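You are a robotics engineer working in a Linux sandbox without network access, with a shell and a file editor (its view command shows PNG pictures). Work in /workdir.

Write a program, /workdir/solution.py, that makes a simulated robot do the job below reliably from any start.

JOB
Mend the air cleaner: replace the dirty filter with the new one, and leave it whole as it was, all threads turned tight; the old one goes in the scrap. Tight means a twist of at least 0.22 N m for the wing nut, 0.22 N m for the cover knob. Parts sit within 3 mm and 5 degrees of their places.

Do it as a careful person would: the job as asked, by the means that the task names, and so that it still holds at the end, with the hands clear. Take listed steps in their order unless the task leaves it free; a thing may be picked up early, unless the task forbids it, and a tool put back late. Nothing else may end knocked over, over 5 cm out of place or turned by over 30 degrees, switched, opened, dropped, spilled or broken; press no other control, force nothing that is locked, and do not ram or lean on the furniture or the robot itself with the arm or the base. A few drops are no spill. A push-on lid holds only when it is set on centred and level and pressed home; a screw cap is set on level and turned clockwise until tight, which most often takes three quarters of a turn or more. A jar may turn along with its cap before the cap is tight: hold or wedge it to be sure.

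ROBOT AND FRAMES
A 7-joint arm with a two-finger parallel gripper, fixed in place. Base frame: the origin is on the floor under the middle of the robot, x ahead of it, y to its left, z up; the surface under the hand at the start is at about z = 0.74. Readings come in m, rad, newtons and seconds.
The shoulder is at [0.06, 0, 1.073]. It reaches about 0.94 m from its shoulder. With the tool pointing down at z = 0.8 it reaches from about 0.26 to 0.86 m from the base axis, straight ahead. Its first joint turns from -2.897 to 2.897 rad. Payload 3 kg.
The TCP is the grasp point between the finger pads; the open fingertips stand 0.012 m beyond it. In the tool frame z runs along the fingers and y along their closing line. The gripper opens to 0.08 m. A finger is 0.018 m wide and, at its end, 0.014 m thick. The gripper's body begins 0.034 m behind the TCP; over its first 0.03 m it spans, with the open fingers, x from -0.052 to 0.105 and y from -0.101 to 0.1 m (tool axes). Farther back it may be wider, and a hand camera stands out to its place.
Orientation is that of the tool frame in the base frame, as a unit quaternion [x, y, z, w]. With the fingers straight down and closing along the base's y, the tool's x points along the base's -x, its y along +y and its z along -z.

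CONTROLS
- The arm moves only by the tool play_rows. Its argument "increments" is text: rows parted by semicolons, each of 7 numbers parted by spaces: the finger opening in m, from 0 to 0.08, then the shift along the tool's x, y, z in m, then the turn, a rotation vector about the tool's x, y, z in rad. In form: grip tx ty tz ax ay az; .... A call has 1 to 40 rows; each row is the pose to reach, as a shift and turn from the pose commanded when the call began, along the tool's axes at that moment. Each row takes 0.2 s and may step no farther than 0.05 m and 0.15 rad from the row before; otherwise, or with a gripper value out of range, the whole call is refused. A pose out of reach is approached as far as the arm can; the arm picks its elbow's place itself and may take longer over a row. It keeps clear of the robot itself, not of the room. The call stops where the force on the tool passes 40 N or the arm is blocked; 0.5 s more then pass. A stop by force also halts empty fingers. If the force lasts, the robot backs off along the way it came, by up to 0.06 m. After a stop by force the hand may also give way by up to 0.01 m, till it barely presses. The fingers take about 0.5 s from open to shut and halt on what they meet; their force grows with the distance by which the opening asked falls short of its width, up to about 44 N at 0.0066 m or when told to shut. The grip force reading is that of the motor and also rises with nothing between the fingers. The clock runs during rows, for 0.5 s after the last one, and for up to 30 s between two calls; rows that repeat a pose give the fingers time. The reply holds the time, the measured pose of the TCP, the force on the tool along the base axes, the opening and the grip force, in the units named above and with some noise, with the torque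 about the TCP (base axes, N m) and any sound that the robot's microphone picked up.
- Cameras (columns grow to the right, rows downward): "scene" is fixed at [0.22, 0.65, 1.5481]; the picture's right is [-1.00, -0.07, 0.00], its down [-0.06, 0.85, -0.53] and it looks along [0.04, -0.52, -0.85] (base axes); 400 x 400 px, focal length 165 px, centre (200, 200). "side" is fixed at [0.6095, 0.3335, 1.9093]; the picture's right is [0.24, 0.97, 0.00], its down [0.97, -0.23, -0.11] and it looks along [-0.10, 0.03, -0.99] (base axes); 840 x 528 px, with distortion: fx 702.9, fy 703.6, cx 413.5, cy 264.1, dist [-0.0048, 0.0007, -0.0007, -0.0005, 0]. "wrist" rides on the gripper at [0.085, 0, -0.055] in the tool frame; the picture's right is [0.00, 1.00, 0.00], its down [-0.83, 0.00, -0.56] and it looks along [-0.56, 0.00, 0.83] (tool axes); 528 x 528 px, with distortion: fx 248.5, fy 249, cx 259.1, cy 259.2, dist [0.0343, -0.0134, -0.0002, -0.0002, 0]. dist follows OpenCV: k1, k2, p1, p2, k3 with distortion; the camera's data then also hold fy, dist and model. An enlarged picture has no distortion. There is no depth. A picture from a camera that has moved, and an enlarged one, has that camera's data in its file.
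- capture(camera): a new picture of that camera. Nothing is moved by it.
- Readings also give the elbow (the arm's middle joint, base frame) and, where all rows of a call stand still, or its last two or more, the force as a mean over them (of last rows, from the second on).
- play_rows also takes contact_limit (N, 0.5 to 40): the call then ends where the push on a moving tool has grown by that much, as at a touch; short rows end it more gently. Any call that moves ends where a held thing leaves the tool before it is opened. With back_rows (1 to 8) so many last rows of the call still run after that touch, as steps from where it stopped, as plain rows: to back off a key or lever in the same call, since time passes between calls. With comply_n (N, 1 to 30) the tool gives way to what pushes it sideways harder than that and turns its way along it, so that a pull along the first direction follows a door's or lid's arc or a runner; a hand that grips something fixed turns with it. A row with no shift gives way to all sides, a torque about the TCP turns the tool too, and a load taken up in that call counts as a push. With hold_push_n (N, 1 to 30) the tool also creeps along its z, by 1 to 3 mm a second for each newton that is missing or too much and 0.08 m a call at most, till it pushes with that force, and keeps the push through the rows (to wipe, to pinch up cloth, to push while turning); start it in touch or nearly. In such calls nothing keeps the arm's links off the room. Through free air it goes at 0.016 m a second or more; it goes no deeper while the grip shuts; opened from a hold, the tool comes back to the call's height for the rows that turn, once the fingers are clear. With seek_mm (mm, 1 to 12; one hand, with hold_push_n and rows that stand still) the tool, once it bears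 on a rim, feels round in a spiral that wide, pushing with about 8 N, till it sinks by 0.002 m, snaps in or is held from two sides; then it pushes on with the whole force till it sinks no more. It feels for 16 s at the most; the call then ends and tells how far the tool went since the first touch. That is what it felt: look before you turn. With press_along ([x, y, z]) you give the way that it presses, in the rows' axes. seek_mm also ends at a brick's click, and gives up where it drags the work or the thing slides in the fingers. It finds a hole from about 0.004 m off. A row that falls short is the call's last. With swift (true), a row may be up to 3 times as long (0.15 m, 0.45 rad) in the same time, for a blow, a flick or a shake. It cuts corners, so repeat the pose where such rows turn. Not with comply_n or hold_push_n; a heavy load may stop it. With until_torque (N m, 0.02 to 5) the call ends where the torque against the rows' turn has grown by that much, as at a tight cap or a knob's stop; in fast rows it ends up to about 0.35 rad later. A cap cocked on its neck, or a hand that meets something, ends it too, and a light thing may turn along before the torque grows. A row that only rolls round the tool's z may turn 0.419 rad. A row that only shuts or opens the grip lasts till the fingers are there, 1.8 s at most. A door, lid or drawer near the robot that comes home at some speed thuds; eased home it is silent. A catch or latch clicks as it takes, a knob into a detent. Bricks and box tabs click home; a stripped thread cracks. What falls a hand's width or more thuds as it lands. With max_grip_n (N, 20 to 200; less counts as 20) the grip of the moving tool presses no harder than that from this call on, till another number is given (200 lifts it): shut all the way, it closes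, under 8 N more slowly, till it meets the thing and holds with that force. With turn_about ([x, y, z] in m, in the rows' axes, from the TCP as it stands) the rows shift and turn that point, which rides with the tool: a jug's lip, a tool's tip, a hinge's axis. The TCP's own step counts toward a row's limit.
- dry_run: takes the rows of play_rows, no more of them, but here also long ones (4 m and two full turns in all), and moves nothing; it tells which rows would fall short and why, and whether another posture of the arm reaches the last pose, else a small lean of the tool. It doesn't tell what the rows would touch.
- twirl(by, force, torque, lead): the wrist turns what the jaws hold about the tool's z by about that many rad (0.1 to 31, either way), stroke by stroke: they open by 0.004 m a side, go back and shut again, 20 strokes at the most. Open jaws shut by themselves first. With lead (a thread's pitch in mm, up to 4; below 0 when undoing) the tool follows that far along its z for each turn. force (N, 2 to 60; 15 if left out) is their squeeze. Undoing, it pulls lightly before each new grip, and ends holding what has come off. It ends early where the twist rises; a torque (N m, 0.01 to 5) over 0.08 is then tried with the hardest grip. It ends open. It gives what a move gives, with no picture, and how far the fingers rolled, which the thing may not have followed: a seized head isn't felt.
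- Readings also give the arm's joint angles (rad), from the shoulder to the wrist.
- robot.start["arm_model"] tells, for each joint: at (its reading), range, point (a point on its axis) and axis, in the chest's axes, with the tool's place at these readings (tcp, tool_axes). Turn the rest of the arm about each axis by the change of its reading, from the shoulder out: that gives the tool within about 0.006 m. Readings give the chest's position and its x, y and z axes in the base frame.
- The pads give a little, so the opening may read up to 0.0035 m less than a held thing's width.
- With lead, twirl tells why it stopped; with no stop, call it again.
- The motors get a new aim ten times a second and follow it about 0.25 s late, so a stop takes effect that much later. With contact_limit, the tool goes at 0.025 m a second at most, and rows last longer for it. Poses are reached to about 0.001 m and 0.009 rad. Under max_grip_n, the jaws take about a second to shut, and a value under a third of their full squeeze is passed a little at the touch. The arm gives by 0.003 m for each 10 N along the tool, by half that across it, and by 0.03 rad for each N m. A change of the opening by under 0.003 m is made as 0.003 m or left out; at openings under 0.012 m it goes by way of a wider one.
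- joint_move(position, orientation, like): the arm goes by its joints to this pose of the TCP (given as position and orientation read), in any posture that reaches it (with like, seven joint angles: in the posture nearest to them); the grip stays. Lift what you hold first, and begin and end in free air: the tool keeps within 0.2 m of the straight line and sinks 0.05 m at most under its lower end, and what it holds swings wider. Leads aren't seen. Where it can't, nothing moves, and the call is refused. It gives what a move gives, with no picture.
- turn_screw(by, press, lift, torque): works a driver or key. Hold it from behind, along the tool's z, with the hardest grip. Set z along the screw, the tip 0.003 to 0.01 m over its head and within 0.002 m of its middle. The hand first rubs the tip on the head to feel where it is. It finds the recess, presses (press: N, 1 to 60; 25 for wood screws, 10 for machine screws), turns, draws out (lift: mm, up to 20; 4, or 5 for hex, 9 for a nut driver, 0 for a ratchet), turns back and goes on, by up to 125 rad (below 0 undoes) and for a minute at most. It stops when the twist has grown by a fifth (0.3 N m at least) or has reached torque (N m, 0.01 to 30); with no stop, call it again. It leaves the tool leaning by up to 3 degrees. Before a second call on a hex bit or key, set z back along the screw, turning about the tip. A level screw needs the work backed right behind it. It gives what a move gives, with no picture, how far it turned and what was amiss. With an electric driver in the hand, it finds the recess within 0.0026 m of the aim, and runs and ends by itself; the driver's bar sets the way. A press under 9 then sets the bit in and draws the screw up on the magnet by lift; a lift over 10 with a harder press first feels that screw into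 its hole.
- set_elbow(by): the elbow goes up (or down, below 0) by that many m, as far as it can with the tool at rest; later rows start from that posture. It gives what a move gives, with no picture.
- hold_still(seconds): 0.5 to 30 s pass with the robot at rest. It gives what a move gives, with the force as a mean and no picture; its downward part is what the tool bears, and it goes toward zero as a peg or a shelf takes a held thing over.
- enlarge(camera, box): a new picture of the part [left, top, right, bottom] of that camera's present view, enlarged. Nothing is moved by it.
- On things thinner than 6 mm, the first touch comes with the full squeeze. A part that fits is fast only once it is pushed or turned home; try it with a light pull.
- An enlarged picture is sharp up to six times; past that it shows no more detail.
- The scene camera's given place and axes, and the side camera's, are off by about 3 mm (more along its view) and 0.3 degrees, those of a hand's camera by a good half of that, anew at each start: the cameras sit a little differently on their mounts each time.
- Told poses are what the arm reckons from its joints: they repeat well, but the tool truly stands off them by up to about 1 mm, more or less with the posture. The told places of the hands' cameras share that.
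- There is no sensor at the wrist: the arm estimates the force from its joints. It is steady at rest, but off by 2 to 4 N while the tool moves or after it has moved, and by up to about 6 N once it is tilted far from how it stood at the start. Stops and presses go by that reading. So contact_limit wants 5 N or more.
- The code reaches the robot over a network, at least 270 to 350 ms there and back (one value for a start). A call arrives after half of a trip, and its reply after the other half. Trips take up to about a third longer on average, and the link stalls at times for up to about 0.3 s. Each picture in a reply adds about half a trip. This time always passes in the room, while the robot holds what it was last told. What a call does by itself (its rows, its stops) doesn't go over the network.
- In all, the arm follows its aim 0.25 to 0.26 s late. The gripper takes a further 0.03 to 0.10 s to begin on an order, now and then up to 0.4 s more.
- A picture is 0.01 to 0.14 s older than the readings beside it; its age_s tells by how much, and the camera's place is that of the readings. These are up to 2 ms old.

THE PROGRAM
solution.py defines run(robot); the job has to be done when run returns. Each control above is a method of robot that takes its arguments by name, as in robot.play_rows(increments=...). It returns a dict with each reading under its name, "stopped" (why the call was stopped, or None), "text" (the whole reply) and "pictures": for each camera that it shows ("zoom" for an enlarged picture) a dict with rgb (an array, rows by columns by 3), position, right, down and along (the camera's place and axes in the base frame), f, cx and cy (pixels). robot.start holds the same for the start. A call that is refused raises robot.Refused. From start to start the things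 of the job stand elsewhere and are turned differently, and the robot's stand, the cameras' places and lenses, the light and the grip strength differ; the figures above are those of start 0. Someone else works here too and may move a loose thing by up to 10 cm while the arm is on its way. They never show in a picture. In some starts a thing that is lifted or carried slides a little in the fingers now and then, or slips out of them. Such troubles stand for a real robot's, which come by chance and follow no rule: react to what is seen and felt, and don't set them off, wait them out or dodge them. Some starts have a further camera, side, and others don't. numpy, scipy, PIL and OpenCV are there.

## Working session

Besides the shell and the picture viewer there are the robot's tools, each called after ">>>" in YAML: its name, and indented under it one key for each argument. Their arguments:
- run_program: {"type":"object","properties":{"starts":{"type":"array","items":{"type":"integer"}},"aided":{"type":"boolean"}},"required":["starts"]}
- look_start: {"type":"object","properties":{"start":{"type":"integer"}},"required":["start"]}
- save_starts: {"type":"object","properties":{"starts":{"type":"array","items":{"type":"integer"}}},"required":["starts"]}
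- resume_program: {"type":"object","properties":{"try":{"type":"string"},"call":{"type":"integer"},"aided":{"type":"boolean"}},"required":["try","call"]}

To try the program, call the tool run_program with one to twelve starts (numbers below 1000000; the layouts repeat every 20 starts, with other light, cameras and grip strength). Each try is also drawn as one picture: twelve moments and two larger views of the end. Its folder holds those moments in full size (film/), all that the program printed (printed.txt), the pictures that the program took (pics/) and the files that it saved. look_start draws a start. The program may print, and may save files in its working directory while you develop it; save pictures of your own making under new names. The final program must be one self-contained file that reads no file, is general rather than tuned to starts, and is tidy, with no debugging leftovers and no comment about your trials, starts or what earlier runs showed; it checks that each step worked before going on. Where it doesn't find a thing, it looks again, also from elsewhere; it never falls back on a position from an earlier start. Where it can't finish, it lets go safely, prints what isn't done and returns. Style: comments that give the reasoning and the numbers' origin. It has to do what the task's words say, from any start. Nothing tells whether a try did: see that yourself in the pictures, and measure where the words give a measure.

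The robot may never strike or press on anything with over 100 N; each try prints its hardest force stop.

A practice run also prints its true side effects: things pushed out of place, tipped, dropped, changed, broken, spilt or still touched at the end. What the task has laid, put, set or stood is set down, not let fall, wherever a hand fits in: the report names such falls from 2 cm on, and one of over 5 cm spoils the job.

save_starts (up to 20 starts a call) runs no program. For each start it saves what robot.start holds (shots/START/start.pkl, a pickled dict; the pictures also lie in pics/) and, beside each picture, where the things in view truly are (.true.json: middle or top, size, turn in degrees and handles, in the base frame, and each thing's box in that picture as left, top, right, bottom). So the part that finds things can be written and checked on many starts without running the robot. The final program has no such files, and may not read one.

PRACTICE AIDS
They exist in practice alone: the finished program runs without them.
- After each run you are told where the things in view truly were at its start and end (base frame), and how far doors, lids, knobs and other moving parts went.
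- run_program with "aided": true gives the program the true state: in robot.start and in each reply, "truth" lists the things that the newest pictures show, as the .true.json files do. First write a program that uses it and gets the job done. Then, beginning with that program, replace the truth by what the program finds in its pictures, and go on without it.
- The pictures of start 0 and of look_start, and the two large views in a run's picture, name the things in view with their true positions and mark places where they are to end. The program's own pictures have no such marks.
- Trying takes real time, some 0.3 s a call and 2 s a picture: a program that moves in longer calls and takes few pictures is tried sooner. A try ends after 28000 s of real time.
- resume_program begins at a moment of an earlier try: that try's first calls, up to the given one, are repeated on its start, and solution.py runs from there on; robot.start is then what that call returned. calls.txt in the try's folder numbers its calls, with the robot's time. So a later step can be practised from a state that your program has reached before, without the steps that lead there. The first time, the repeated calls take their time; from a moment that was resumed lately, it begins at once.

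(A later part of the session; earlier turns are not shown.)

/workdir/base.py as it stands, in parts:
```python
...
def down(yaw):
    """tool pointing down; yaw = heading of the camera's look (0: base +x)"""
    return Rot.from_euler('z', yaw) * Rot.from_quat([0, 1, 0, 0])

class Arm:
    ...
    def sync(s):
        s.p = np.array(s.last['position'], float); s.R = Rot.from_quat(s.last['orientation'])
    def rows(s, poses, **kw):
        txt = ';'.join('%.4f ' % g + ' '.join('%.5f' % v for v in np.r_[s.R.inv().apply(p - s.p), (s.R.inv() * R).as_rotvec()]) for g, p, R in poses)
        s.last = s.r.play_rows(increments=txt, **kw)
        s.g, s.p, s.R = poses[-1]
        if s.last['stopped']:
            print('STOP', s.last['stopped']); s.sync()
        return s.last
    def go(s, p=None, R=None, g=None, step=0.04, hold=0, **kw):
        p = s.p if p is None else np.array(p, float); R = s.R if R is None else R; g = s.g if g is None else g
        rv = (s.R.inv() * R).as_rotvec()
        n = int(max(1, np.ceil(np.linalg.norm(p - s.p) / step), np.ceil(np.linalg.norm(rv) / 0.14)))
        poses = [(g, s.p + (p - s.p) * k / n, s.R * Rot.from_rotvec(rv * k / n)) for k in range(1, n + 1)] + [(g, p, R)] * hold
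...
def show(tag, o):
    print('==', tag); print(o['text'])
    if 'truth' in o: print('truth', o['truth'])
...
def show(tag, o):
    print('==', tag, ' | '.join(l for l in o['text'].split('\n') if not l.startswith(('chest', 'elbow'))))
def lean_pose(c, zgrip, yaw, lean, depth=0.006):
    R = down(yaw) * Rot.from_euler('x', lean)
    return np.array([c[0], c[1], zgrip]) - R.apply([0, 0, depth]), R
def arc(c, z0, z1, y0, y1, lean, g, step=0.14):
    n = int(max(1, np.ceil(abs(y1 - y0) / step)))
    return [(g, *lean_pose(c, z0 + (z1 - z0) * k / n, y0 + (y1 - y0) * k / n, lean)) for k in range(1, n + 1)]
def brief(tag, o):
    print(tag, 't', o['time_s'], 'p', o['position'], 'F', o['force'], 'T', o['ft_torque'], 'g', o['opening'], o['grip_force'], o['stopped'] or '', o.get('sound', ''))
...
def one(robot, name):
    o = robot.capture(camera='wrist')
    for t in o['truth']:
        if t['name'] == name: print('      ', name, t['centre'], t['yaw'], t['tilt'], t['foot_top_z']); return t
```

```bash
cd /workdir; cut -c1-220 runs/010_start0/printed.txt | head -24; tail -3 runs/010_start0/calls.txt
```

```text
first t 682.4 p [0.575, 0.2, 0.8402] F [0.8, -0.6, 1.7] T [-0.03, 0.13, -0.26] g 0.0389 25.4  
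       wing nut [0.575, 0.2, 0.832] 60.0 0 [0.823, 0.842]
STOP stopped in row 4: the force on the tool changed by as much as was asked; the commanded pose now lies on the row's line, as far along as the tool got
pull t 684.9 p [0.575, 0.2, 0.8403] F [1.2, -0.6, -1.5] T [-0.05, 0.1, -0.23] g 0.0389 25.6 stopped in row 4: the force on the tool changed by as much as was asked; the commanded pose now lies on the row's line, as far a
       wing nut [0.575, 0.2, 0.832] 60.0 0 [0.823, 0.842]
grip t 696.0 p [0.5752, 0.199, 0.8424] F [0.3, 0.1, -0.7] T [-0.07, 0.01, -0.3] g 0.0386 44.3  
turn t 705.1 p [0.5744, 0.2019, 0.8417] F [-3.6, 1.2, 0.7] T [-0.16, -0.2, -0.27] g 0.0384 43.9  
       wing nut [0.575, 0.2, 0.832] -120.0 0 [0.823, 0.841]
grip t 714.2 p [0.5751, 0.199, 0.8425] F [1.4, 0.1, -1.4] T [-0.09, 0.18, -0.06] g 0.0386 44.1  
turn t 719.8 p [0.5741, 0.2018, 0.8417] F [-3.6, 2.5, -0.4] T [-0.01, 0.05, -0.21] g 0.0386 44.5  
       wing nut [0.575, 0.2, 0.831] 60.0 0 [0.822, 0.84]
grip t 729.8 p [0.5748, 0.1992, 0.842] F [-0.3, -0.3, -0.5] T [-0.27, -0.03, -0.01] g 0.0386 44.1  
turn t 735.4 p [0.5744, 0.2018, 0.8414] F [-2.5, 1.6, 2.1] T [-0.17, 0.34, -0.37] g 0.0386 43.5  
       wing nut [0.575, 0.2, 0.831] -120.0 0 [0.821, 0.84]
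grip t 744.9 p [0.5744, 0.1993, 0.8413] F [0.4, -0.2, -1.2] T [-0.02, 0.22, -0.25] g 0.0386 44.0  
turn t 753.0 p [0.5748, 0.2015, 0.8407] F [-3.3, -0.4, 0.2] T [-0.1, 0.11, -0.14] g 0.0386 44.2  
       wing nut [0.575, 0.2, 0.83] 60.0 0 [0.821, 0.839]
grip t 763.0 p [0.5745, 0.1992, 0.8402] F [0.3, -2.0, -1.4] T [0.14, 0.14, -0.14] g 0.0386 43.7  
turn t 768.5 p [0.5746, 0.2015, 0.8396] F [-1.7, 1.1, -1.3] T [0.01, 0.16, -0.19] g 0.0386 43.7  
       wing nut [0.575, 0.2, 0.829] -120.0 0 [0.82, 0.839]
grip t 778.1 p [0.5751, 0.1991, 0.8396] F [1.8, -1.0, -1.1] T [-0.08, 0.2, -0.32] g 0.0386 44.0  
STOP stopped in row 23: the torque grew by the amount asked; the commanded pose is now the measured one
turn t 787.2 p [0.5742, 0.2016, 0.8391] F [0.3, -1.6, -0.3] T [0.1, 0.05, -0.06] g 0.0386 43.5 stopped in row 23: the torque grew by the amount asked; the commanded pose is now the measured one 
       wing nut [0.575, 0.2, 0.829] 69.0 0 [0.819, 0.838]
257 778.1 s play_rows
258 787.2 s play_rows
259 787.6 s capture
```

```bash
cd /workdir; cat base.py > solution.py; cat >> solution.py <<'E'
def yaw_of(R):
    v = R.apply([-1, 0, 0]); return np.arctan2(v[1], v[0])
def run(robot):
    a = Arm(robot); a.g = 0.0
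    c = np.array([0.575, 0.2, 0.0])
    L = np.radians(8); d = np.radians
    z = 0.8332
    a.rows(arc(c, z, z, yaw_of(a.R), d(-30), L, 0.0)); a.go(g=0.054, hold=1)
    for i in range(15):
        o = a.rows(arc(c, z, z, d(-30), d(150), L, 0.054))
        o = a.go(g=0.0, max_grip_n=200, hold=1); brief('grip', o)
        z1 = z - 0.00125 / 2
        if i < 4:
            o = a.rows(arc(c, z, z1, d(150), d(-30), L, 0.0), until_torque=0.6); brief('turn', o); t = one(robot, 'wing nut')
            if o['stopped']: break
        else:
            for y in range(150, -30, -10):
                o = a.rows(arc(c, z, z, d(y), d(y - 10), L, 0.0, step=0.05)); brief('bit %d %.1f' % (y - 10, np.degrees(yaw_of(Rot.from_quat(o['orientation'])))), o); t = one(robot, 'wing nut')
                if o['ft_torque'][2] > 0.9 or o['opening'] < 0.03: return
        z = z1
        o = a.go(g=0.054, hold=1)
E
```

```text
(no output)
```

>>> resume_program:
  try: "010_start0"
  call: 258
  aided: true

```text
start 0: the program ran to its end; ended at 950 s after 97 calls; force stops 0; side effects: air base is still touched; picture: runs/011_start0/film.png
truly, at the start (base frame, m): filter middle [0.489, 0.136, 0.756], turned -50.0 degrees; filter cover middle [0.575, 0.2, 0.817], turned -90.0 degrees; cover knob middle [0.575, 0.2, 0.862], turned -90.0 degrees; scrap top [0.575, -0.025, 0.744], turned -90.0 degrees
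truly, at the end (base frame, m): filter middle [0.574, 0.2, 0.8], turned -50.0 degrees; filter cover middle [0.471, 0.4, 0.773], turned -90.0 degrees; wing nut middle [0.575, 0.2, 0.825], turned 157.0 degrees; cover knob middle [0.45, 0.299, 0.752], turned -87.0 degrees; dirty filter middle [0.574, -0.025, 0.76], turned -90.0 degrees; scrap top [0.575, -0.025, 0.744], turned -90.0 degrees; scrap tray middle [0.575, -0.025, 0.755], turned -90.0 degrees; air cleaner leaflet middle [0.843, 0.517, 0.873], turned -107.0 degrees
0 110.3 t 918.6 p [0.5738, 0.1993, 0.8365] F [0.1, -1.1, -0.7] T [0.03, -0.11, -0.14] g 0.0384 42.9  
       wing nut [0.575, 0.2, 0.825] -158.0 0 [0.816, 0.835]
bit 100 100.5 t 921.1 p [0.5736, 0.1995, 0.8364] F [-3.6, -0.3, -0.3] T [-0.24, -0.21, -0.02] g 0.0384 43.0  
       wing nut [0.575, 0.2, 0.825] -167.0 0 [0.816, 0.835]
bit 90 90.3 t 923.5 p [0.5735, 0.1997, 0.8364] F [-3.6, -1.2, -0.9] T [0.0, -0.34, -0.21] g 0.0384 43.0  
       wing nut [0.575, 0.2, 0.825] -178.0 0 [0.816, 0.835]
bit 80 80.3 t 925.8 p [0.5735, 0.2001, 0.8363] F [-2.4, -0.7, -1.4] T [-0.01, -0.21, -0.15] g 0.0384 43.4  
       wing nut [0.575, 0.2, 0.825] 172.0 0 [0.816, 0.835]
bit 70 70.3 t 928.2 p [0.5735, 0.2003, 0.8363] F [-2.9, -1.2, -1.4] T [-0.22, -0.42, -0.14] g 0.0384 43.4  
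       wing nut [0.575, 0.2, 0.825] 163.0 0 [0.816, 0.835]
bit 60 60.5 t 930.5 p [0.5735, 0.2005, 0.8362] F [-3.5, -1.3, -1.0] T [-0.23, -0.55, -0.1] g 0.0384 42.8  
       wing nut [0.575, 0.2, 0.825] 153.0 0 [0.816, 0.835]
bit 50 50.2 t 932.7 p [0.5733, 0.2006, 0.8362] F [-3.2, 0.4, -1.4] T [-0.37, -0.39, -0.17] g 0.0384 42.6  
       wing nut [0.575, 0.2, 0.825] 142.0 0 [0.816, 0.835]
bit 40 40.5 t 935.0 p [0.5734, 0.2008, 0.8362] F [-4.2, 0.4, -1.5] T [-0.42, -0.25, -0.07] g 0.0384 43.7  
       wing nut [0.575, 0.2, 0.825] 133.0 0 [0.816, 0.834]
bit 30 30.7 t 937.3 p [0.5735, 0.201, 0.8362] F [-1.9, 1.9, -1.2] T [-0.33, -0.08, -0.21] g 0.0384 43.1  
       wing nut [0.575, 0.2, 0.825] 123.0 0 [0.816, 0.834]
bit 20 21.0 t 939.6 p [0.5736, 0.2013, 0.8362] F [-1.8, 1.8, -0.8] T [-0.32, -0.15, 0.14] g 0.0384 42.3  
       wing nut [0.575, 0.2, 0.825] 113.0 0 [0.816, 0.834]
bit 10 11.1 t 941.9 p [0.5739, 0.2015, 0.8361] F [-0.6, 1.3, -0.6] T [-0.1, 0.04, 0.27] g 0.0384 43.4  
       wing nut [0.575, 0.2, 0.825] 103.0 0 [0.816, 0.834]
bit 0 0.9 t 944.2 p [0.5744, 0.2014, 0.8362] F [0.4, 2.6, -0.1] T [-0.41, -0.04, 0.24] g 0.038 41.5  
       wing nut [0.575, 0.2, 0.825] 100.0 0 [0.816, 0.834]
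bit -10 -9.7 t 946.4 p [0.574, 0.2015, 0.8363] F [-2.5, 2.1, -0.8] T [-0.42, -0.06, -0.14] g 0.037 36.6  
       wing nut [0.575, 0.2, 0.825] 100.0 0 [0.816, 0.834]
STOP stopped in row 4: the held thing left the tool; the commanded pose is now the measured one
bit -20 -20.5 t 949.2 p [0.5789, 0.1996, 0.8393] F [2.2, 6.8, -2.2] T [0.58, -0.12, -0.2] g 0.0082 44.0 stopped in row 4: the held thing left the tool; the commanded pose is now the measured one 
       wing nut [0.575, 0.2, 0.825] 157.0 0 [0.816, 0.835]
```

```bash
cd /workdir; cut -c1-160 runs/011_start0/printed.txt | paste -sd' ' | sed 's/ \(bit\|grip\|turn\) /\n\1 /g; s/  */ /g' | tail -42; tail -3 runs/011_start0/calls.txt
```

```text
turn t 817.6 p [0.5746, 0.2014, 0.8379] F [-3.1, -0.2, 0.1] T [-0.11, 0.17, -0.08] g 0.0386 43.9 wing nut [0.575, 0.2, 0.827] 61.0 0 [0.818, 0.837]
grip t 827.9 p [0.5744, 0.1995, 0.8372] F [0.8, -4.2, -1.1] T [-0.09, 0.3, -0.08] g 0.0384 44.2 
turn t 833.4 p [0.5748, 0.2014, 0.8366] F [-2.5, -3.6, 1.6] T [0.06, -0.02, -0.18] g 0.0384 44.3 wing nut [0.575, 0.2, 0.827] -119.0 0 [0.818, 0.836]
grip t 844.3 p [0.5749, 0.1991, 0.8369] F [0.2, -3.9, -0.7] T [-0.06, -0.04, -0.14] g 0.0386 43.9 
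turn t 849.8 p [0.5744, 0.2015, 0.8368] F [-1.9, -0.2, 1.1] T [-0.2, 0.12, -0.49] g 0.0386 43.8 wing nut [0.575, 0.2, 0.826] 62.0 0 [0.817, 0.835]
grip t 859.5 p [0.5746, 0.1993, 0.8363] F [1.1, 0.1, 0.0] T [-0.22, 0.18, -0.16] g 0.0386 43.7 
bit 140 140.3 t 861.2 p [0.5745, 0.1993, 0.8363] F [1.8, -3.0, -0.5] T [0.17, 0.17, -0.17] g 0.0386 43.1 wing nut [0.575, 0.2, 0.826] 52.0 0 [0.817, 0.835]
bit 130 130.3 t 863.5 p [0.5743, 0.1994, 0.8363] F [-1.3, -4.4, -0.8] T [-0.05, 0.31, -0.03] g 0.0386 44.2 wing nut [0.575, 0.2, 0.826] 42.0 0 [0.817, 0.835]
bit 120 120.0 t 865.8 p [0.5742, 0.1994, 0.8362] F [-2.2, -5.5, -1.4] T [0.14, 0.13, -0.11] g 0.0386 43.7 wing nut [0.575, 0.2, 0.826] 31.0 0 [0.817, 0.835]
bit 110 110.2 t 868.1 p [0.574, 0.1995, 0.8363] F [-1.7, -4.5, -0.3] T [-0.01, 0.19, -0.21] g 0.0386 43.6 wing nut [0.575, 0.2, 0.826] 22.0 0 [0.817, 0.835]
bit 100 100.2 t 870.4 p [0.5739, 0.1996, 0.8363] F [-1.7, -4.3, 0.1] T [-0.11, 0.17, -0.2] g 0.0386 43.8 wing nut [0.575, 0.2, 0.826] 12.0 0 [0.817, 0.835]
bit 90 90.1 t 872.7 p [0.5738, 0.1998, 0.8363] F [-2.3, -3.6, -0.4] T [-0.11, 0.18, -0.18] g 0.0386 43.8 wing nut [0.575, 0.2, 0.826] 2.0 0 [0.817, 0.835]
bit 80 80.4 t 874.9 p [0.5736, 0.1999, 0.8362] F [-2.0, -2.6, -0.6] T [-0.01, 0.16, -0.09] g 0.0386 43.9 wing nut [0.575, 0.2, 0.826] -8.0 0 [0.817, 0.835]
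bit 70 70.3 t 877.2 p [0.5736, 0.2, 0.8362] F [-2.4, -2.5, -0.7] T [-0.05, 0.04, -0.07] g 0.0386 43.6 wing nut [0.575, 0.2, 0.826] -18.0 0 [0.817, 0.835]
bit 60 60.1 t 879.6 p [0.5735, 0.2002, 0.8362] F [-2.4, -2.9, -0.3] T [-0.12, -0.02, 0.05] g 0.0386 43.8 wing nut [0.575, 0.2, 0.826] -28.0 0 [0.817, 0.835]
bit 50 50.3 t 882.0 p [0.5735, 0.2004, 0.8361] F [-2.6, -1.7, -1.0] T [0.01, -0.12, -0.05] g 0.0386 43.9 wing nut [0.575, 0.2, 0.826] -38.0 0 [0.817, 0.835]
bit 40 40.5 t 884.3 p [0.5735, 0.2007, 0.8361] F [-2.8, -2.7, -1.1] T [-0.01, -0.09, -0.25] g 0.0386 43.1 wing nut [0.575, 0.2, 0.826] -48.0 0 [0.817, 0.835]
bit 30 30.3 t 886.6 p [0.5735, 0.2009, 0.8361] F [-2.6, -1.3, -1.6] T [-0.17, -0.19, -0.22] g 0.0386 43.4 wing nut [0.575, 0.2, 0.826] -58.0 0 [0.817, 0.835]
bit 20 20.5 t 888.9 p [0.5736, 0.2011, 0.8361] F [-2.2, -2.0, -0.5] T [-0.16, -0.02, -0.31] g 0.0386 44.0 wing nut [0.575, 0.2, 0.826] -68.0 0 [0.817, 0.835]
bit 10 10.2 t 891.2 p [0.5737, 0.2012, 0.836] F [-1.3, -1.4, -1.1] T [-0.12, 0.25, -0.33] g 0.0386 43.2 wing nut [0.575, 0.2, 0.826] -78.0 0 [0.816, 0.835]
bit 0 0.4 t 893.5 p [0.5739, 0.2014, 0.836] F [-2.8, -1.5, -1.2] T [-0.04, 0.16, -0.21] g 0.0386 44.1 wing nut [0.575, 0.2, 0.826] -88.0 0 [0.816, 0.835]
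bit -10 -9.7 t 895.8 p [0.574, 0.2015, 0.8359] F [-2.5, 0.3, -1.4] T [0.05, -0.06, -0.2] g 0.0386 43.5 wing nut [0.575, 0.2, 0.826] -97.0 0 [0.816, 0.835]
bit -20 -19.5 t 898.1 p [0.5742, 0.2016, 0.8359] F [-1.2, 0.6, -1.5] T [0.19, 0.22, -0.27] g 0.0386 43.6 wing nut [0.575, 0.2, 0.826] -107.0 0 [0.816, 0.835]
bit -30 -29.7 t 900.4 p [0.5744, 0.2017, 0.8358] F [-1.5, 1.0, -1.5] T [-0.08, 0.1, -0.25] g 0.0386 43.4 wing nut [0.575, 0.2, 0.826] -118.0 0 [0.816, 0.835]
grip t 910.0 p [0.5744, 0.1992, 0.8364] F [1.9, -2.4, -0.8] T [0.18, 0.1, -0.05] g 0.0384 44.3 
bit 140 140.3 t 911.7 p [0.5742, 0.1992, 0.8364] F [0.5, -3.4, -1.0] T [0.15, -0.04, -0.21] g 0.0384 42.7 wing nut [0.575, 0.2, 0.826] -128.0 0 [0.816, 0.835]
bit 130 130.4 t 914.0 p [0.5741, 0.1993, 0.8364] F [-0.6, -1.3, -1.0] T [0.15, -0.27, -0.14] g 0.0384 43.7 wing nut [0.575, 0.2, 0.826] -137.0 0 [0.816, 0.835]
bit 120 120.5 t 916.3 p [0.5739, 0.1992, 0.8365] F [-0.8, -1.4, -0.9] T [-0.2, -0.17, -0.05] g 0.0384 42.4 wing nut [0.575, 0.2, 0.825] -147.0 0 [0.816, 0.835]
bit 110 110.3 t 918.6 p [0.5738, 0.1993, 0.8365] F [0.1, -1.1, -0.7] T [0.03, -0.11, -0.14] g 0.0384 42.9 wing nut [0.575, 0.2, 0.825] -158.0 0 [0.816, 0.835]
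bit 100 100.5 t 921.1 p [0.5736, 0.1995, 0.8364] F [-3.6, -0.3, -0.3] T [-0.24, -0.21, -0.02] g 0.0384 43.0 wing nut [0.575, 0.2, 0.825] -167.0 0 [0.816, 0.835]
bit 90 90.3 t 923.5 p [0.5735, 0.1997, 0.8364] F [-3.6, -1.2, -0.9] T [0.0, -0.34, -0.21] g 0.0384 43.0 wing nut [0.575, 0.2, 0.825] -178.0 0 [0.816, 0.835]
bit 80 80.3 t 925.8 p [0.5735, 0.2001, 0.8363] F [-2.4, -0.7, -1.4] T [-0.01, -0.21, -0.15] g 0.0384 43.4 wing nut [0.575, 0.2, 0.825] 172.0 0 [0.816, 0.835]
bit 70 70.3 t 928.2 p [0.5735, 0.2003, 0.8363] F [-2.9, -1.2, -1.4] T [-0.22, -0.42, -0.14] g 0.0384 43.4 wing nut [0.575, 0.2, 0.825] 163.0 0 [0.816, 0.835]
bit 60 60.5 t 930.5 p [0.5735, 0.2005, 0.8362] F [-3.5, -1.3, -1.0] T [-0.23, -0.55, -0.1] g 0.0384 42.8 wing nut [0.575, 0.2, 0.825] 153.0 0 [0.816, 0.835]
bit 50 50.2 t 932.7 p [0.5733, 0.2006, 0.8362] F [-3.2, 0.4, -1.4] T [-0.37, -0.39, -0.17] g 0.0384 42.6 wing nut [0.575, 0.2, 0.825] 142.0 0 [0.816, 0.835]
bit 40 40.5 t 935.0 p [0.5734, 0.2008, 0.8362] F [-4.2, 0.4, -1.5] T [-0.42, -0.25, -0.07] g 0.0384 43.7 wing nut [0.575, 0.2, 0.825] 133.0 0 [0.816, 0.834]
bit 30 30.7 t 937.3 p [0.5735, 0.201, 0.8362] F [-1.9, 1.9, -1.2] T [-0.33, -0.08, -0.21] g 0.0384 43.1 wing nut [0.575, 0.2, 0.825] 123.0 0 [0.816, 0.834]
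bit 20 21.0 t 939.6 p [0.5736, 0.2013, 0.8362] F [-1.8, 1.8, -0.8] T [-0.32, -0.15, 0.14] g 0.0384 42.3 wing nut [0.575, 0.2, 0.825] 113.0 0 [0.816, 0.834]
bit 10 11.1 t 941.9 p [0.5739, 0.2015, 0.8361] F [-0.6, 1.3, -0.6] T [-0.1, 0.04, 0.27] g 0.0384 43.4 wing nut [0.575, 0.2, 0.825] 103.0 0 [0.816, 0.834]
bit 0 0.9 t 944.2 p [0.5744, 0.2014, 0.8362] F [0.4, 2.6, -0.1] T [-0.41, -0.04, 0.24] g 0.038 41.5 wing nut [0.575, 0.2, 0.825] 100.0 0 [0.816, 0.834]
bit -10 -9.7 t 946.4 p [0.574, 0.2015, 0.8363] F [-2.5, 2.1, -0.8] T [-0.42, -0.06, -0.14] g 0.037 36.6 wing nut [0.575, 0.2, 0.825] 100.0 0 [0.816, 0.834] STOP stopped in row 4: the held thing left the tool; the commanded pose is now the measured one
bit -20 -20.5 t 949.2 p [0.5789, 0.1996, 0.8393] F [2.2, 6.8, -2.2] T [0.58, -0.12, -0.2] g 0.0082 44.0 stopped in row 4: the held thing left the tool; the comm wing nut [0.575, 0.2, 0.825] 157.0 0 [0.816, 0.835]
353 946.8 s capture
354 949.2 s play_rows
355 949.7 s capture
```

```bash
cd /workdir; cat >> base.py <<'E'
def yaw_of(R):
    v = R.apply([-1, 0, 0]); return np.arctan2(v[1], v[0])
def arc2(c, z0, z1, y0, y1, g, step=0.14):
    n = int(max(1, np.ceil(abs(y1 - y0) / step))); out = []
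    for k in range(1, n + 1):
        y = y0 + (y1 - y0) * k / n
        out.append((g, *lean_pose(c, z0 + (z1 - z0) * k / n, y, np.radians(8) * np.clip(np.sin(y) * 1.41, -1, 1))))
    return out
E
cat base.py > solution.py; cat >> solution.py <<'E'
def run(robot):
    a = Arm(robot); a.g = 0.0
    c = np.array([0.575, 0.2, 0.0]); d = np.radians
    z = 0.8332
    a.go(g=0.054, hold=1)
    y = yaw_of(a.R)
    # wings at hand yaw 159
    a.rows(arc2(c, z, z, y, d(45), 0.054)); a.go(g=0.028)
    o = a.rows(arc2(c, z, z, d(45), d(-50), 0.028), until_torque=0.5); brief('turn', o); one(robot, 'wing nut'); robot.enlarge(camera='wrist', box=[160, 260, 360, 460])
    for i in range(8):
        a.go(g=0.054)
        o = a.rows(arc2(c, z, z, d(-50), d(155), 0.054)); a.go(g=0.028)
        z1 = max(0.83, z - 0.00125 / 2)
        o = a.rows(arc2(c, z, z1, d(155), d(-50), 0.028), until_torque=0.5); brief('turn', o); t = one(robot, 'wing nut')
        z = z1
        if o['stopped']: break
    y = yaw_of(a.R); print('yaw', np.degrees(y))
    for k in range(12):
        h = robot.hold_still(seconds=1.0); t0 = h['ft_torque'][2]; q0 = h['joint angles'][6]
        o = a.go(g=0.054); h2 = robot.hold_still(seconds=1.0)
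        print('twist', round(t0 - h2['ft_torque'][2], 2), t0, 'open', h['opening'], h['grip_force'], 'dq', round(q0 - h2['joint angles'][6], 3), 'yaw', round(np.degrees(y), 1), [l for l in h['text'].split('\n') if 'sound' in l or 'heard' in l]); one(robot, 'wing nut')
        a.rows(arc2(c, z, z, y, y + d(25), 0.054)); a.go(g=0.028)
        o = a.rows(arc2(c, z, z, y + d(25), y - d(6), 0.028, step=0.04)); y -= d(6); print('  ', [k for k in o if k not in h], o['ft_torque'])
        if any('crack' in str(v) for k, v in o.items() if k == 'text'): print(o['text']); break
E
```

```text
(no output)
```

>>> resume_program:
  try: "010_start0"
  call: 258
  aided: true

```text
start 0: the program crashed; ended at 789 s after 2 calls; force stops 0; side effects: none; picture: runs/012_start0/film.png
truly, at the start (base frame, m): filter middle [0.489, 0.136, 0.756], turned -50.0 degrees; filter cover middle [0.575, 0.2, 0.817], turned -90.0 degrees; cover knob middle [0.575, 0.2, 0.862], turned -90.0 degrees; scrap top [0.575, -0.025, 0.744], turned -90.0 degrees
truly, at the end (base frame, m): filter middle [0.574, 0.2, 0.8], turned -50.0 degrees; filter cover middle [0.471, 0.4, 0.773], turned -90.0 degrees; wing nut middle [0.575, 0.2, 0.829], turned 69.0 degrees; cover knob middle [0.45, 0.299, 0.752], turned -87.0 degrees; dirty filter middle [0.574, -0.025, 0.76], turned -90.0 degrees; scrap top [0.575, -0.025, 0.744], turned -90.0 degrees; scrap tray middle [0.575, -0.025, 0.755], turned -90.0 degrees; air cleaner leaflet middle [0.843, 0.517, 0.873], turned -107.0 degrees
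Traceback (most recent call last):
  File "solution.py", line 72, in run
    a.rows(arc2(c, z, z, y, d(45), 0.054)); a.go(g=0.028)
    ~~~~~~^^^^^^^^^^^^^^^^^^^^^^^^^^^^^^^^
  File "solution.py", line 19, in rows
    s.last = s.r.play_rows(increments=txt, **kw)
             ~~~~~~~~~~~~~^^^^^^^^^^^^^^^^^^^^^^
Refused: row 1 steps farther than a row can; nothing moved
```

```bash
cd /workdir; cut -c1-180 runs/012_start0/printed.txt | head -32; grep -n enlarge runs/012_start0/calls.txt | tail -1; grep hold runs/012_start0/calls.txt | head -4
```

```text
Traceback (most recent call last):
  File "solution.py", line 72, in run
    a.rows(arc2(c, z, z, y, d(45), 0.054)); a.go(g=0.028)
    ~~~~~~^^^^^^^^^^^^^^^^^^^^^^^^^^^^^^^^
  File "solution.py", line 19, in rows
    s.last = s.r.play_rows(increments=txt, **kw)
             ~~~~~~~~~~~~~^^^^^^^^^^^^^^^^^^^^^^
Refused: row 1 steps farther than a row can; nothing moved
209:209 644.3 s enlarge
```

```bash
cd /workdir; python3 - <<'E'
s=open('solution.py').read()
old="    def rows(s, poses, **kw):\n"
new='''    def rows(s, poses, **kw):
        fine = []; p0, R0 = s.p, s.R
        for g, p, R in poses:
            rv = (R0.inv() * R).as_rotvec(); n = int(max(1, np.ceil(np.linalg.norm(rv) / 0.147), np.ceil(np.linalg.norm(p - p0) / 0.048)))
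            fine += [(g, p0 + (p - p0) * k / n, R0 * Rot.from_rotvec(rv * k / n)) for k in range(1, n + 1)]; p0, R0 = p, R
        while fine:
            o = s.rows1(fine[:40], **kw); fine = fine[40:]
            if o['stopped']: break
        return o
    def rows1(s, poses, **kw):
'''
open('solution.py','w').write(s.replace(old,new))
b=open('base.py').read(); open('base.py','w').write(b.replace(old,new))
E
```

```text
(no output)
```

>>> resume_program:
  try: "010_start0"
  call: 258
  aided: true

```text
start 0: the program ran to its end; ended at 1041 s after 120 calls; force stops 0; side effects: air nut is still touched; picture: runs/013_start0/film.png
truly, at the start (base frame, m): filter middle [0.489, 0.136, 0.756], turned -50.0 degrees; filter cover middle [0.575, 0.2, 0.817], turned -90.0 degrees; cover knob middle [0.575, 0.2, 0.862], turned -90.0 degrees; scrap top [0.575, -0.025, 0.744], turned -90.0 degrees
truly, at the end (base frame, m): filter middle [0.574, 0.2, 0.8], turned -50.0 degrees; filter cover middle [0.471, 0.4, 0.773], turned -90.0 degrees; wing nut middle [0.575, 0.2, 0.825], turned 42.0 degrees; cover knob middle [0.45, 0.299, 0.752], turned -87.0 degrees; dirty filter middle [0.574, -0.025, 0.76], turned -90.0 degrees; scrap top [0.575, -0.025, 0.744], turned -90.0 degrees; scrap tray middle [0.575, -0.025, 0.755], turned -90.0 degrees; air cleaner leaflet middle [0.843, 0.517, 0.873], turned -107.0 degrees
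t asked; the commanded pose is now the measured one
turn t 888.2 p [0.5741, 0.2001, 0.8355] F [0.4, -0.9, -1.3] T [0.02, 0.22, -0.22] g 0.0277 0.3 stopped in row 14: the torque grew by the amount asked; the commanded pose is now the measured one 
       wing nut [0.575, 0.2, 0.825] 105.0 0 [0.816, 0.834]
yaw 53.82466587032161
twist 0.09 -0.24 open 0.0277 0.8 dq -0.009 yaw 53.8 []
       wing nut [0.575, 0.2, 0.825] 105.0 0 [0.816, 0.834]
   ["joints allow a turn about the tool's z of"] [-0.05, 0.19, 0.33]
twist 0.25 0.17 open 0.029 4.9 dq -0.014 yaw 47.8 []
       wing nut [0.575, 0.2, 0.825] 102.0 0 [0.816, 0.834]
   ["joints allow a turn about the tool's z of"] [-0.1, 0.15, 0.4]
twist 0.28 0.22 open 0.0292 6.0 dq -0.007 yaw 41.8 []
       wing nut [0.575, 0.2, 0.825] 96.0 0 [0.816, 0.834]
   ["joints allow a turn about the tool's z of"] [-0.38, 0.09, 0.39]
twist 0.43 0.2 open 0.0294 7.0 dq -0.015 yaw 35.8 []
       wing nut [0.575, 0.2, 0.825] 91.0 0 [0.816, 0.834]
   ["joints allow a turn about the tool's z of"] [-0.1, 0.16, 0.68]
twist 0.72 0.39 open 0.0296 9.7 dq -0.02 yaw 29.8 []
       wing nut [0.575, 0.2, 0.825] 85.0 0 [0.816, 0.834]
   ["joints allow a turn about the tool's z of"] [-0.19, 0.03, 0.6]
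twist 0.66 0.36 open 0.0296 8.0 dq -0.012 yaw 23.8 []
       wing nut [0.575, 0.2, 0.825] 80.0 0 [0.816, 0.834]
   ["joints allow a turn about the tool's z of"] [-0.19, 0.47, 0.83]
twist 0.82 0.59 open 0.0296 9.6 dq -0.024 yaw 17.8 []
       wing nut [0.575, 0.2, 0.825] 74.0 0 [0.816, 0.834]
   ["joints allow a turn about the tool's z of"] [-0.33, 0.21, 1.05]
twist 0.89 0.66 open 0.03 10.6 dq -0.017 yaw 11.8 []
       wing nut [0.575, 0.2, 0.825] 69.0 0 [0.816, 0.834]
   ["joints allow a turn about the tool's z of"] [-0.41, 0.36, 1.27]
twist 0.98 0.81 open 0.0309 12.3 dq -0.025 yaw 5.8 []
       wing nut [0.575, 0.2, 0.825] 63.0 0 [0.816, 0.834]
   ["joints allow a turn about the tool's z of"] [-0.04, -0.01, 1.03]
twist 0.92 0.63 open 0.0313 15.1 dq -0.024 yaw -0.2 []
       wing nut [0.575, 0.2, 0.825] 58.0 0 [0.816, 0.834]
   ["joints allow a turn about the tool's z of"] [-0.01, -0.15, 1.47]
twist 1.15 0.98 open 0.0315 16.0 dq -0.03 yaw -6.2 []
       wing nut [0.575, 0.2, 0.825] 53.0 0 [0.816, 0.834]
   ["joints allow a turn about the tool's z of"] [-0.28, 0.29, 1.38]
twist 1.22 0.94 open 0.0319 16.6 dq -0.036 yaw -12.2 []
       wing nut [0.575, 0.2, 0.825] 47.0 0 [0.816, 0.834]
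   ["joints allow a turn about the tool's z of"] [-0.64, 0.52, 1.45]
```

```bash
cd /workdir; cut -c1-180 runs/013_start0/printed.txt | head -36; grep hold runs/013_start0/calls.txt | head -6
```

```text
turn t 796.6 p [0.5748, 0.1997, 0.8389] F [1.1, -1.8, -1.7] T [0.11, 0.21, -0.2] g 0.0275 0.1  
       wing nut [0.575, 0.2, 0.828] 0.0 0 [0.819, 0.838]
turn t 812.5 p [0.5746, 0.1995, 0.8382] F [0.4, -0.3, -0.6] T [0.0, 0.05, -0.12] g 0.0275 0.3  
       wing nut [0.575, 0.2, 0.828] -180.0 0 [0.819, 0.837]
turn t 828.4 p [0.5748, 0.1995, 0.8381] F [1.0, -0.7, -0.5] T [-0.08, 0.33, -0.2] g 0.0275 0.2  
       wing nut [0.575, 0.2, 0.827] -1.0 0 [0.818, 0.836]
turn t 843.8 p [0.5748, 0.1996, 0.837] F [1.9, 0.4, -2.0] T [-0.1, 0.16, 0.02] g 0.0277 0.8  
       wing nut [0.575, 0.2, 0.827] -180.0 0 [0.817, 0.836]
turn t 859.3 p [0.5746, 0.1996, 0.8364] F [0.9, 0.4, -1.3] T [-0.36, -0.01, -0.1] g 0.0277 0.7  
       wing nut [0.575, 0.2, 0.826] 0.0 0 [0.817, 0.835]
turn t 875.0 p [0.5752, 0.1998, 0.8359] F [1.2, 0.1, -0.6] T [-0.06, 0.18, -0.21] g 0.0275 0.0  
       wing nut [0.575, 0.2, 0.825] 180.0 0 [0.816, 0.835]
STOP stopped in row 14: the torque grew by the amount asked; the commanded pose is now the measured one
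turn t 888.2 p [0.5741, 0.2001, 0.8355] F [0.4, -0.9, -1.3] T [0.02, 0.22, -0.22] g 0.0277 0.3 stopped in row 14: the torque grew by the amount asked; the commanded pose is now the
       wing nut [0.575, 0.2, 0.825] 105.0 0 [0.816, 0.834]
yaw 53.82466587032161
twist 0.09 -0.24 open 0.0277 0.8 dq -0.009 yaw 53.8 []
       wing nut [0.575, 0.2, 0.825] 105.0 0 [0.816, 0.834]
   ["joints allow a turn about the tool's z of"] [-0.05, 0.19, 0.33]
twist 0.25 0.17 open 0.029 4.9 dq -0.014 yaw 47.8 []
       wing nut [0.575, 0.2, 0.825] 102.0 0 [0.816, 0.834]
   ["joints allow a turn about the tool's z of"] [-0.1, 0.15, 0.4]
twist 0.28 0.22 open 0.0292 6.0 dq -0.007 yaw 41.8 []
       wing nut [0.575, 0.2, 0.825] 96.0 0 [0.816, 0.834]
   ["joints allow a turn about the tool's z of"] [-0.38, 0.09, 0.39]
twist 0.43 0.2 open 0.0294 7.0 dq -0.015 yaw 35.8 []
       wing nut [0.575, 0.2, 0.825] 91.0 0 [0.816, 0.834]
   ["joints allow a turn about the tool's z of"] [-0.1, 0.16, 0.68]
twist 0.72 0.39 open 0.0296 9.7 dq -0.02 yaw 29.8 []
       wing nut [0.575, 0.2, 0.825] 85.0 0 [0.816, 0.834]
   ["joints allow a turn about the tool's z of"] [-0.19, 0.03, 0.6]
twist 0.66 0.36 open 0.0296 8.0 dq -0.012 yaw 23.8 []
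       wing nut [0.575, 0.2, 0.825] 80.0 0 [0.816, 0.834]
   ["joints allow a turn about the tool's z of"] [-0.19, 0.47, 0.83]
twist 0.82 0.59 open 0.0296 9.6 dq -0.024 yaw 17.8 []
       wing nut [0.575, 0.2, 0.825] 74.0 0 [0.816, 0.834]
295 890.7 s hold_still
297 894.0 s hold_still
302 903.6 s hold_still
304 906.8 s hold_still
309 916.6 s hold_still
311 919.7 s hold_still
```

```bash
cd /workdir; cat base.py > solution.py; cat >> solution.py <<'E'
def run(robot):
    a = Arm(robot); a.g = 0.054
    c = np.array([0.575, 0.2, 0.0]); d = np.radians
    a.go(c + [0, 0, 0.9]); a.go(R=down(0), g=0.08); a.go([0.4705, 0.3998, 0.9]); a.go([0.4705, 0.3998, 0.83]); a.go([0.4705, 0.3998, 0.7987], step=0.01)
    o = a.go(g=0.0, max_grip_n=30, hold=1); brief('grip', o)
    a.go([0.4705, 0.3998, 0.935]); a.go(c + [0, 0, 0.935]); a.go(c + [0, 0, 0.87], step=0.01)
    for dx in (0, 0.001, 0.002, 0.003, 0.004, 0):
        a.go(c + [dx, 0, 0.865]); one(robot, 'filter cover')
        o = a.go(c + [dx, 0, 0.835], step=0.002, contact_limit=5); brief('dx %.4f' % dx, o); one(robot, 'filter cover')
        if dx == 0.003:
            o = a.rows([(0.0, a.p, a.R)] * 3, hold_push_n=8, seek_mm=5); show('seek', o); a.sync(); one(robot, 'filter cover')
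        last = a.p.copy()
        a.go(c + [dx, 0, 0.865], step=0.005)
    a.go(last, step=0.003); a.go(g=0.08); a.go(c + [0, 0, 0.9]); one(robot, 'filter cover')
    a.go([0.45, 0.299, 0.9], g=0.055); a.go([0.45, 0.299, 0.79]); a.go([0.45, 0.299, 0.761], step=0.01)
    o = a.go(g=0.0, max_grip_n=30, hold=1); brief('grip', o); one(robot, 'cover knob')
    a.go([0.45, 0.299, 0.895]); a.go(c + [0, 0, 0.895], down(d(120)))
    for dx in (0.004, 0.003, 0.002, 0.001, 0, -0.001, -0.002, 0):
        a.go(c + [dx, 0, 0.89]); one(robot, 'cover knob')
        o = a.go(c + [dx, 0, 0.87], step=0.001, contact_limit=5); brief('dx %.4f' % dx, o); one(robot, 'cover knob')
        last = a.p.copy()
        a.go(c + [dx, 0, 0.89], step=0.005)
    a.go(last, step=0.003)
    o = a.rows(arc(c, a.p[2] - 0.006, a.p[2] - 0.0068, d(120), d(-60), 0, 0.0)); brief('first', o); one(robot, 'cover knob')
    o = a.go(a.p + [0, 0, 0.004], step=0.001, contact_limit=5); brief('pull', o); one(robot, 'cover knob')
E
```

```text
(no output)
```

>>> resume_program:
  try: "013_start0"
  call: 311
  aided: true

```text
start 0: the program ran to its end; ended at 1086 s after 97 calls; force stops 0; side effects: none; picture: runs/014_start0/film.png
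truly, at the start (base frame, m): filter middle [0.489, 0.136, 0.756], turned -50.0 degrees; filter cover middle [0.575, 0.2, 0.817], turned -90.0 degrees; cover knob middle [0.575, 0.2, 0.862], turned -90.0 degrees; scrap top [0.575, -0.025, 0.744], turned -90.0 degrees
truly, at the end (base frame, m): filter cover middle [0.574, 0.199, 0.817], turned -90.0 degrees; cover knob middle [0.496, 0.233, 0.752], turned -87.0 degrees; dirty filter middle [0.574, -0.025, 0.76], turned -90.0 degrees; scrap top [0.575, -0.025, 0.744], turned -90.0 degrees; scrap tray middle [0.575, -0.025, 0.755], turned -90.0 degrees; air cleaner leaflet middle [0.843, 0.517, 0.873], turned -107.0 degrees
 got 
       cover knob [0.496, 0.233, 0.752] -87.0 0 [0.74, 0.765]
       cover knob [0.496, 0.233, 0.752] -87.0 0 [0.74, 0.765]
STOP stopped in row 21: the force on the tool changed by as much as was asked; the commanded pose now lies on the row's line, as far along as the tool got
dx 0.0000 t 1045.6 p [0.5748, 0.2002, 0.8736] F [0.9, -0.4, 0.1] T [-0.23, 0.14, -0.12] g 0.0 0.1 stopped in row 21: the force on the tool changed by as much as was asked; the commanded pose now lies on the row's line, as far along as the tool got 
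       cover knob [0.496, 0.233, 0.752] -87.0 0 [0.74, 0.765]
       cover knob [0.496, 0.233, 0.752] -87.0 0 [0.74, 0.765]
STOP stopped in row 21: the force on the tool changed by as much as was asked; the commanded pose now lies on the row's line, as far along as the tool got
dx -0.0010 t 1054.5 p [0.5738, 0.1997, 0.8733] F [1.4, -0.9, 0.0] T [-0.17, 0.26, -0.23] g 0.0 0.1 stopped in row 21: the force on the tool changed by as much as was asked; the commanded pose now lies on the row's line, as far along as the tool got 
       cover knob [0.496, 0.233, 0.752] -87.0 0 [0.74, 0.765]
       cover knob [0.496, 0.233, 0.752] -87.0 0 [0.74, 0.765]
STOP stopped in row 21: the force on the tool changed by as much as was asked; the commanded pose now lies on the row's line, as far along as the tool got
dx -0.0020 t 1063.6 p [0.5734, 0.2003, 0.8732] F [0.6, -0.9, 0.2] T [-0.06, 0.13, -0.05] g 0.0 0.1 stopped in row 21: the force on the tool changed by as much as was asked; the commanded pose now lies on the row's line, as far along as the tool got 
       cover knob [0.496, 0.233, 0.752] -87.0 0 [0.74, 0.765]
       cover knob [0.496, 0.233, 0.752] -87.0 0 [0.74, 0.765]
STOP stopped in row 21: the force on the tool changed by as much as was asked; the commanded pose now lies on the row's line, as far along as the tool got
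dx 0.0000 t 1072.7 p [0.5754, 0.1999, 0.8731] F [0.9, -2.0, -1.6] T [0.11, -0.07, -0.05] g 0.0 0.0 stopped in row 21: the force on the tool changed by as much as was asked; the commanded pose now lies on the row's line, as far along as the tool got 
       cover knob [0.496, 0.233, 0.752] -87.0 0 [0.74, 0.765]
first t 1082.7 p [0.5742, 0.1997, 0.8735] F [0.5, -0.9, 3.2] T [-0.07, -0.01, -0.12] g 0.0 0.0  
       cover knob [0.496, 0.233, 0.752] -87.0 0 [0.74, 0.765]
pull t 1085.2 p [0.5751, 0.1996, 0.8765] F [0.9, -0.8, -1.1] T [-0.2, -0.06, -0.21] g 0.0 0.2  
       cover knob [0.496, 0.233, 0.752] -87.0 0 [0.74, 0.765]
```

```bash
cd /workdir; grep -v ^STOP runs/014_start0/printed.txt | sed 's/stopped in row.*//' | cut -c1-700; tail -3 runs/014_start0/calls.txt
```

```text
grip t 930.4 p [0.4708, 0.4008, 0.7989] F [0.7, -0.3, -1.7] T [-0.12, 0.04, -0.12] g 0.0525 29.7  
       filter cover [0.574, 0.2, 0.839] -90.0 0 [0.806, 0.872]
dx 0.0000 t 942.0 p [0.5746, 0.2003, 0.843] F [0.0, -0.9, -0.1] T [0.02, -0.09, -0.21] g 0.0525 29.7 
       filter cover [0.575, 0.2, 0.817] -90.0 0 [0.784, 0.85]
       filter cover [0.576, 0.199, 0.839] -90.0 0 [0.806, 0.872]
dx 0.0010 t 948.5 p [0.5755, 0.1998, 0.8544] F [0.4, -0.5, -2.0] T [-0.13, 0.0, -0.16] g 0.0525 29.6 
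       filter cover [0.576, 0.199, 0.828] -90.0 0 [0.795, 0.861]
       filter cover [0.577, 0.2, 0.839] -90.0 0 [0.806, 0.872]
dx 0.0020 t 954.7 p [0.5772, 0.2, 0.8556] F [1.0, -0.4, -0.7] T [-0.21, 0.16, -0.18] g 0.0525 29.8 
       filter cover [0.577, 0.2, 0.83] -90.0 0 [0.797, 0.863]
       filter cover [0.578, 0.2, 0.839] -90.0 0 [0.806, 0.872]
dx 0.0030 t 960.7 p [0.5783, 0.2002, 0.8562] F [0.0, -1.2, -1.1] T [-0.09, 0.16, -0.12] g 0.0525 29.5 
       filter cover [0.578, 0.2, 0.83] -90.0 0 [0.797, 0.863]
== seek time_s: 966.2 | position: [0.5758, 0.2002, 0.8429] | orientation: [0.0, 1.0, 0.001, -0.001] | force: [0.7, -0.6, -0.3] | mean force: [-1.16, -1.3, 4.51] | ft_torque: [-0.02, 0.21, -0.11] | opening: 0.0525 | grip_force: 29.3 | joint angles: [0.291, 0.386, 0.075, 2.21, -0.051, 0.548, 0.403] | joints allow a turn about the tool's z of: [2.443, -4.712] | the tool went since the first touch: [-0.0025, 0.0, -0.0133] | 
       filter cover [0.576, 0.2, 0.817] -90.0 0 [0.784, 0.85]
       filter cover [0.579, 0.199, 0.839] -90.0 0 [0.806, 0.872]
dx 0.0040 t 972.6 p [0.5796, 0.2, 0.8568] F [1.0, -1.7, 0.2] T [-0.04, 0.15, -0.21] g 0.0525 29.6 
       filter cover [0.58, 0.199, 0.831] -90.0 0 [0.798, 0.864]
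       filter cover [0.575, 0.2, 0.839] -90.0 0 [0.806, 0.872]
dx 0.0000 t 980.1 p [0.5747, 0.2004, 0.843] F [0.9, -0.5, -0.6] T [-0.21, 0.07, -0.07] g 0.0525 29.3 
       filter cover [0.575, 0.2, 0.817] -90.0 0 [0.784, 0.85]
       filter cover [0.574, 0.199, 0.817] -90.0 0 [0.784, 0.85]
grip t 996.1 p [0.45, 0.2985, 0.7605] F [1.1, -0.9, -0.7] T [-0.11, 0.0, -0.26] g 0.0 0.0  
       cover knob [0.496, 0.233, 0.752] -87.0 0 [0.74, 0.765]
       cover knob [0.496, 0.233, 0.752] -87.0 0 [0.74, 0.765]
dx 0.0040 t 1009.3 p [0.579, 0.2004, 0.8734] F [0.9, -0.7, 0.3] T [-0.02, 0.2, 0.01] g 0.0 0.3 
       cover knob [0.496, 0.233, 0.752] -87.0 0 [0.74, 0.765]
       cover knob [0.496, 0.233, 0.752] -87.0 0 [0.74, 0.765]
dx 0.0030 t 1018.5 p [0.5782, 0.1997, 0.8733] F [0.2, -0.8, -0.2] T [-0.08, -0.02, -0.02] g 0.0 0.0 
       cover knob [0.496, 0.233, 0.752] -87.0 0 [0.74, 0.765]
       cover knob [0.496, 0.233, 0.752] -87.0 0 [0.74, 0.765]
dx 0.0020 t 1027.6 p [0.5767, 0.2002, 0.8733] F [1.1, -0.2, -1.4] T [-0.17, 0.07, -0.11] g 0.0 0.0 
       cover knob [0.496, 0.233, 0.752] -87.0 0 [0.74, 0.765]
       cover knob [0.496, 0.233, 0.752] -87.0 0 [0.74, 0.765]
dx 0.0010 t 1036.6 p [0.576, 0.1996, 0.8733] F [0.9, -1.0, 0.1] T [-0.19, 0.11, -0.14] g 0.0 0.1 
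       cover knob [0.496, 0.233, 0.752] -87.0 0 [0.74, 0.765]
       cover knob [0.496, 0.233, 0.752] -87.0 0 [0.74, 0.765]
dx 0.0000 t 1045.6 p [0.5748, 0.2002, 0.8736] F [0.9, -0.4, 0.1] T [-0.23, 0.14, -0.12] g 0.0 0.1 
       cover knob [0.496, 0.233, 0.752] -87.0 0 [0.74, 0.765]
       cover knob [0.496, 0.233, 0.752] -87.0 0 [0.74, 0.765]
dx -0.0010 t 1054.5 p [0.5738, 0.1997, 0.8733] F [1.4, -0.9, 0.0] T [-0.17, 0.26, -0.23] g 0.0 0.1 
       cover knob [0.496, 0.233, 0.752] -87.0 0 [0.74, 0.765]
       cover knob [0.496, 0.233, 0.752] -87.0 0 [0.74, 0.765]
dx -0.0020 t 1063.6 p [0.5734, 0.2003, 0.8732] F [0.6, -0.9, 0.2] T [-0.06, 0.13, -0.05] g 0.0 0.1 
       cover knob [0.496, 0.233, 0.752] -87.0 0 [0.74, 0.765]
       cover knob [0.496, 0.233, 0.752] -87.0 0 [0.74, 0.765]
dx 0.0000 t 1072.7 p [0.5754, 0.1999, 0.8731] F [0.9, -2.0, -1.6] T [0.11, -0.07, -0.05] g 0.0 0.0 
       cover knob [0.496, 0.233, 0.752] -87.0 0 [0.74, 0.765]
first t 1082.7 p [0.5742, 0.1997, 0.8735] F [0.5, -0.9, 3.2] T [-0.07, -0.01, -0.12] g 0.0 0.0  
       cover knob [0.496, 0.233, 0.752] -87.0 0 [0.74, 0.765]
pull t 1085.2 p [0.5751, 0.1996, 0.8765] F [0.9, -0.8, -1.1] T [-0.2, -0.06, -0.21] g 0.0 0.2  
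       cover knob [0.496, 0.233, 0.752] -87.0 0 [0.74, 0.765]
406 1083.1 s capture
407 1085.2 s play_rows
408 1085.6 s capture
```

```bash
cd /workdir; awk '$2>978 && $2<997' runs/014_start0/calls.txt; cat base.py > solution.py; cat >> solution.py <<'E'
def run(robot):
    a = Arm(robot); a.g = 0.055
    c = np.array([0.575, 0.2, 0.0]); d = np.radians
    a.go([0.496, 0.233, 0.92], down(d(3 - 0))); t = one(robot, 'cover knob'); k = np.array(t['centre']); k[2] = 0
    a.go(k + [0, 0, 0.80]); o = a.go(k + [0, 0, 0.761], step=0.003, contact_limit=5); brief('down', o)
    o = a.go(g=0.0, max_grip_n=30, hold=1); brief('grip', o); one(robot, 'cover knob')
    a.go(k + [0, 0, 0.895]); a.go(c + [0, 0, 0.895], down(d(120)))
    for dx in (0.004, 0.003, 0.002, 0.001, 0, -0.001, -0.002, 0):
        a.go(c + [dx, 0, 0.89])
        o = a.go(c + [dx, 0, 0.87], step=0.001, contact_limit=5); brief('dx %.4f' % dx, o); one(robot, 'cover knob')
        if dx == 0.003:
            o = a.rows([(0.0, a.p, a.R)] * 3, hold_push_n=8, seek_mm=5); show('seek', o); a.sync(); one(robot, 'cover knob')
        last = a.p.copy()
        a.go(c + [dx, 0, 0.89], step=0.005)
    a.go(last, step=0.003)
    o = a.rows(arc(c, a.p[2] - 0.006, a.p[2] - 0.0068, d(120), d(-60), 0, 0.0)); brief('first', o); one(robot, 'cover knob')
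    o = a.go(a.p + [0, 0, 0.004], step=0.001, contact_limit=5); brief('pull', o); one(robot, 'cover knob')
    z = last[2] - 0.0005
    for i in range(20):
        a.go(g=0.046); a.rows(arc(c, z - .006, z - .006, d(-60), d(120), 0, 0.046)); a.go(g=0.0, max_grip_n=200)
        o = a.rows(arc(c, z - .006, z - .0065, d(120), d(-60), 0, 0.0), until_torque=0.5); z -= 0.0005; brief('turn', o); one(robot, 'cover knob')
        if o['stopped']: break
    y = yaw_of(a.R)
    for k in range(12):
        h = robot.hold_still(seconds=1.0); t0 = h['ft_torque'][2]; q0 = h['joint angles'][6]
        o = a.go(g=0.046); h2 = robot.hold_still(seconds=1.0)
        print('twist', round(t0 - h2['ft_torque'][2], 2), t0, 'open', h['opening'], h['grip_force'], 'dq', round(q0 - h2['joint angles'][6], 3), 'yaw', round(np.degrees(y), 1)); one(robot, 'cover knob')
        a.go(g=0.0)
        o = a.rows(arc(c, z - .006, z - .006, y, y - d(8), 0, 0.0, step=0.04)); y -= d(8)
        if 'crack' in o['text']: print(o['text']); break
E
```

```text
350 980.1 s play_rows
351 980.6 s capture
352 982.7 s play_rows
353 985.2 s play_rows
354 986.5 s play_rows
355 987.8 s play_rows
356 988.2 s capture
357 990.3 s play_rows
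358 991.9 s play_rows
359 993.4 s play_rows
360 996.1 s play_rows
361 996.5 s capture
```

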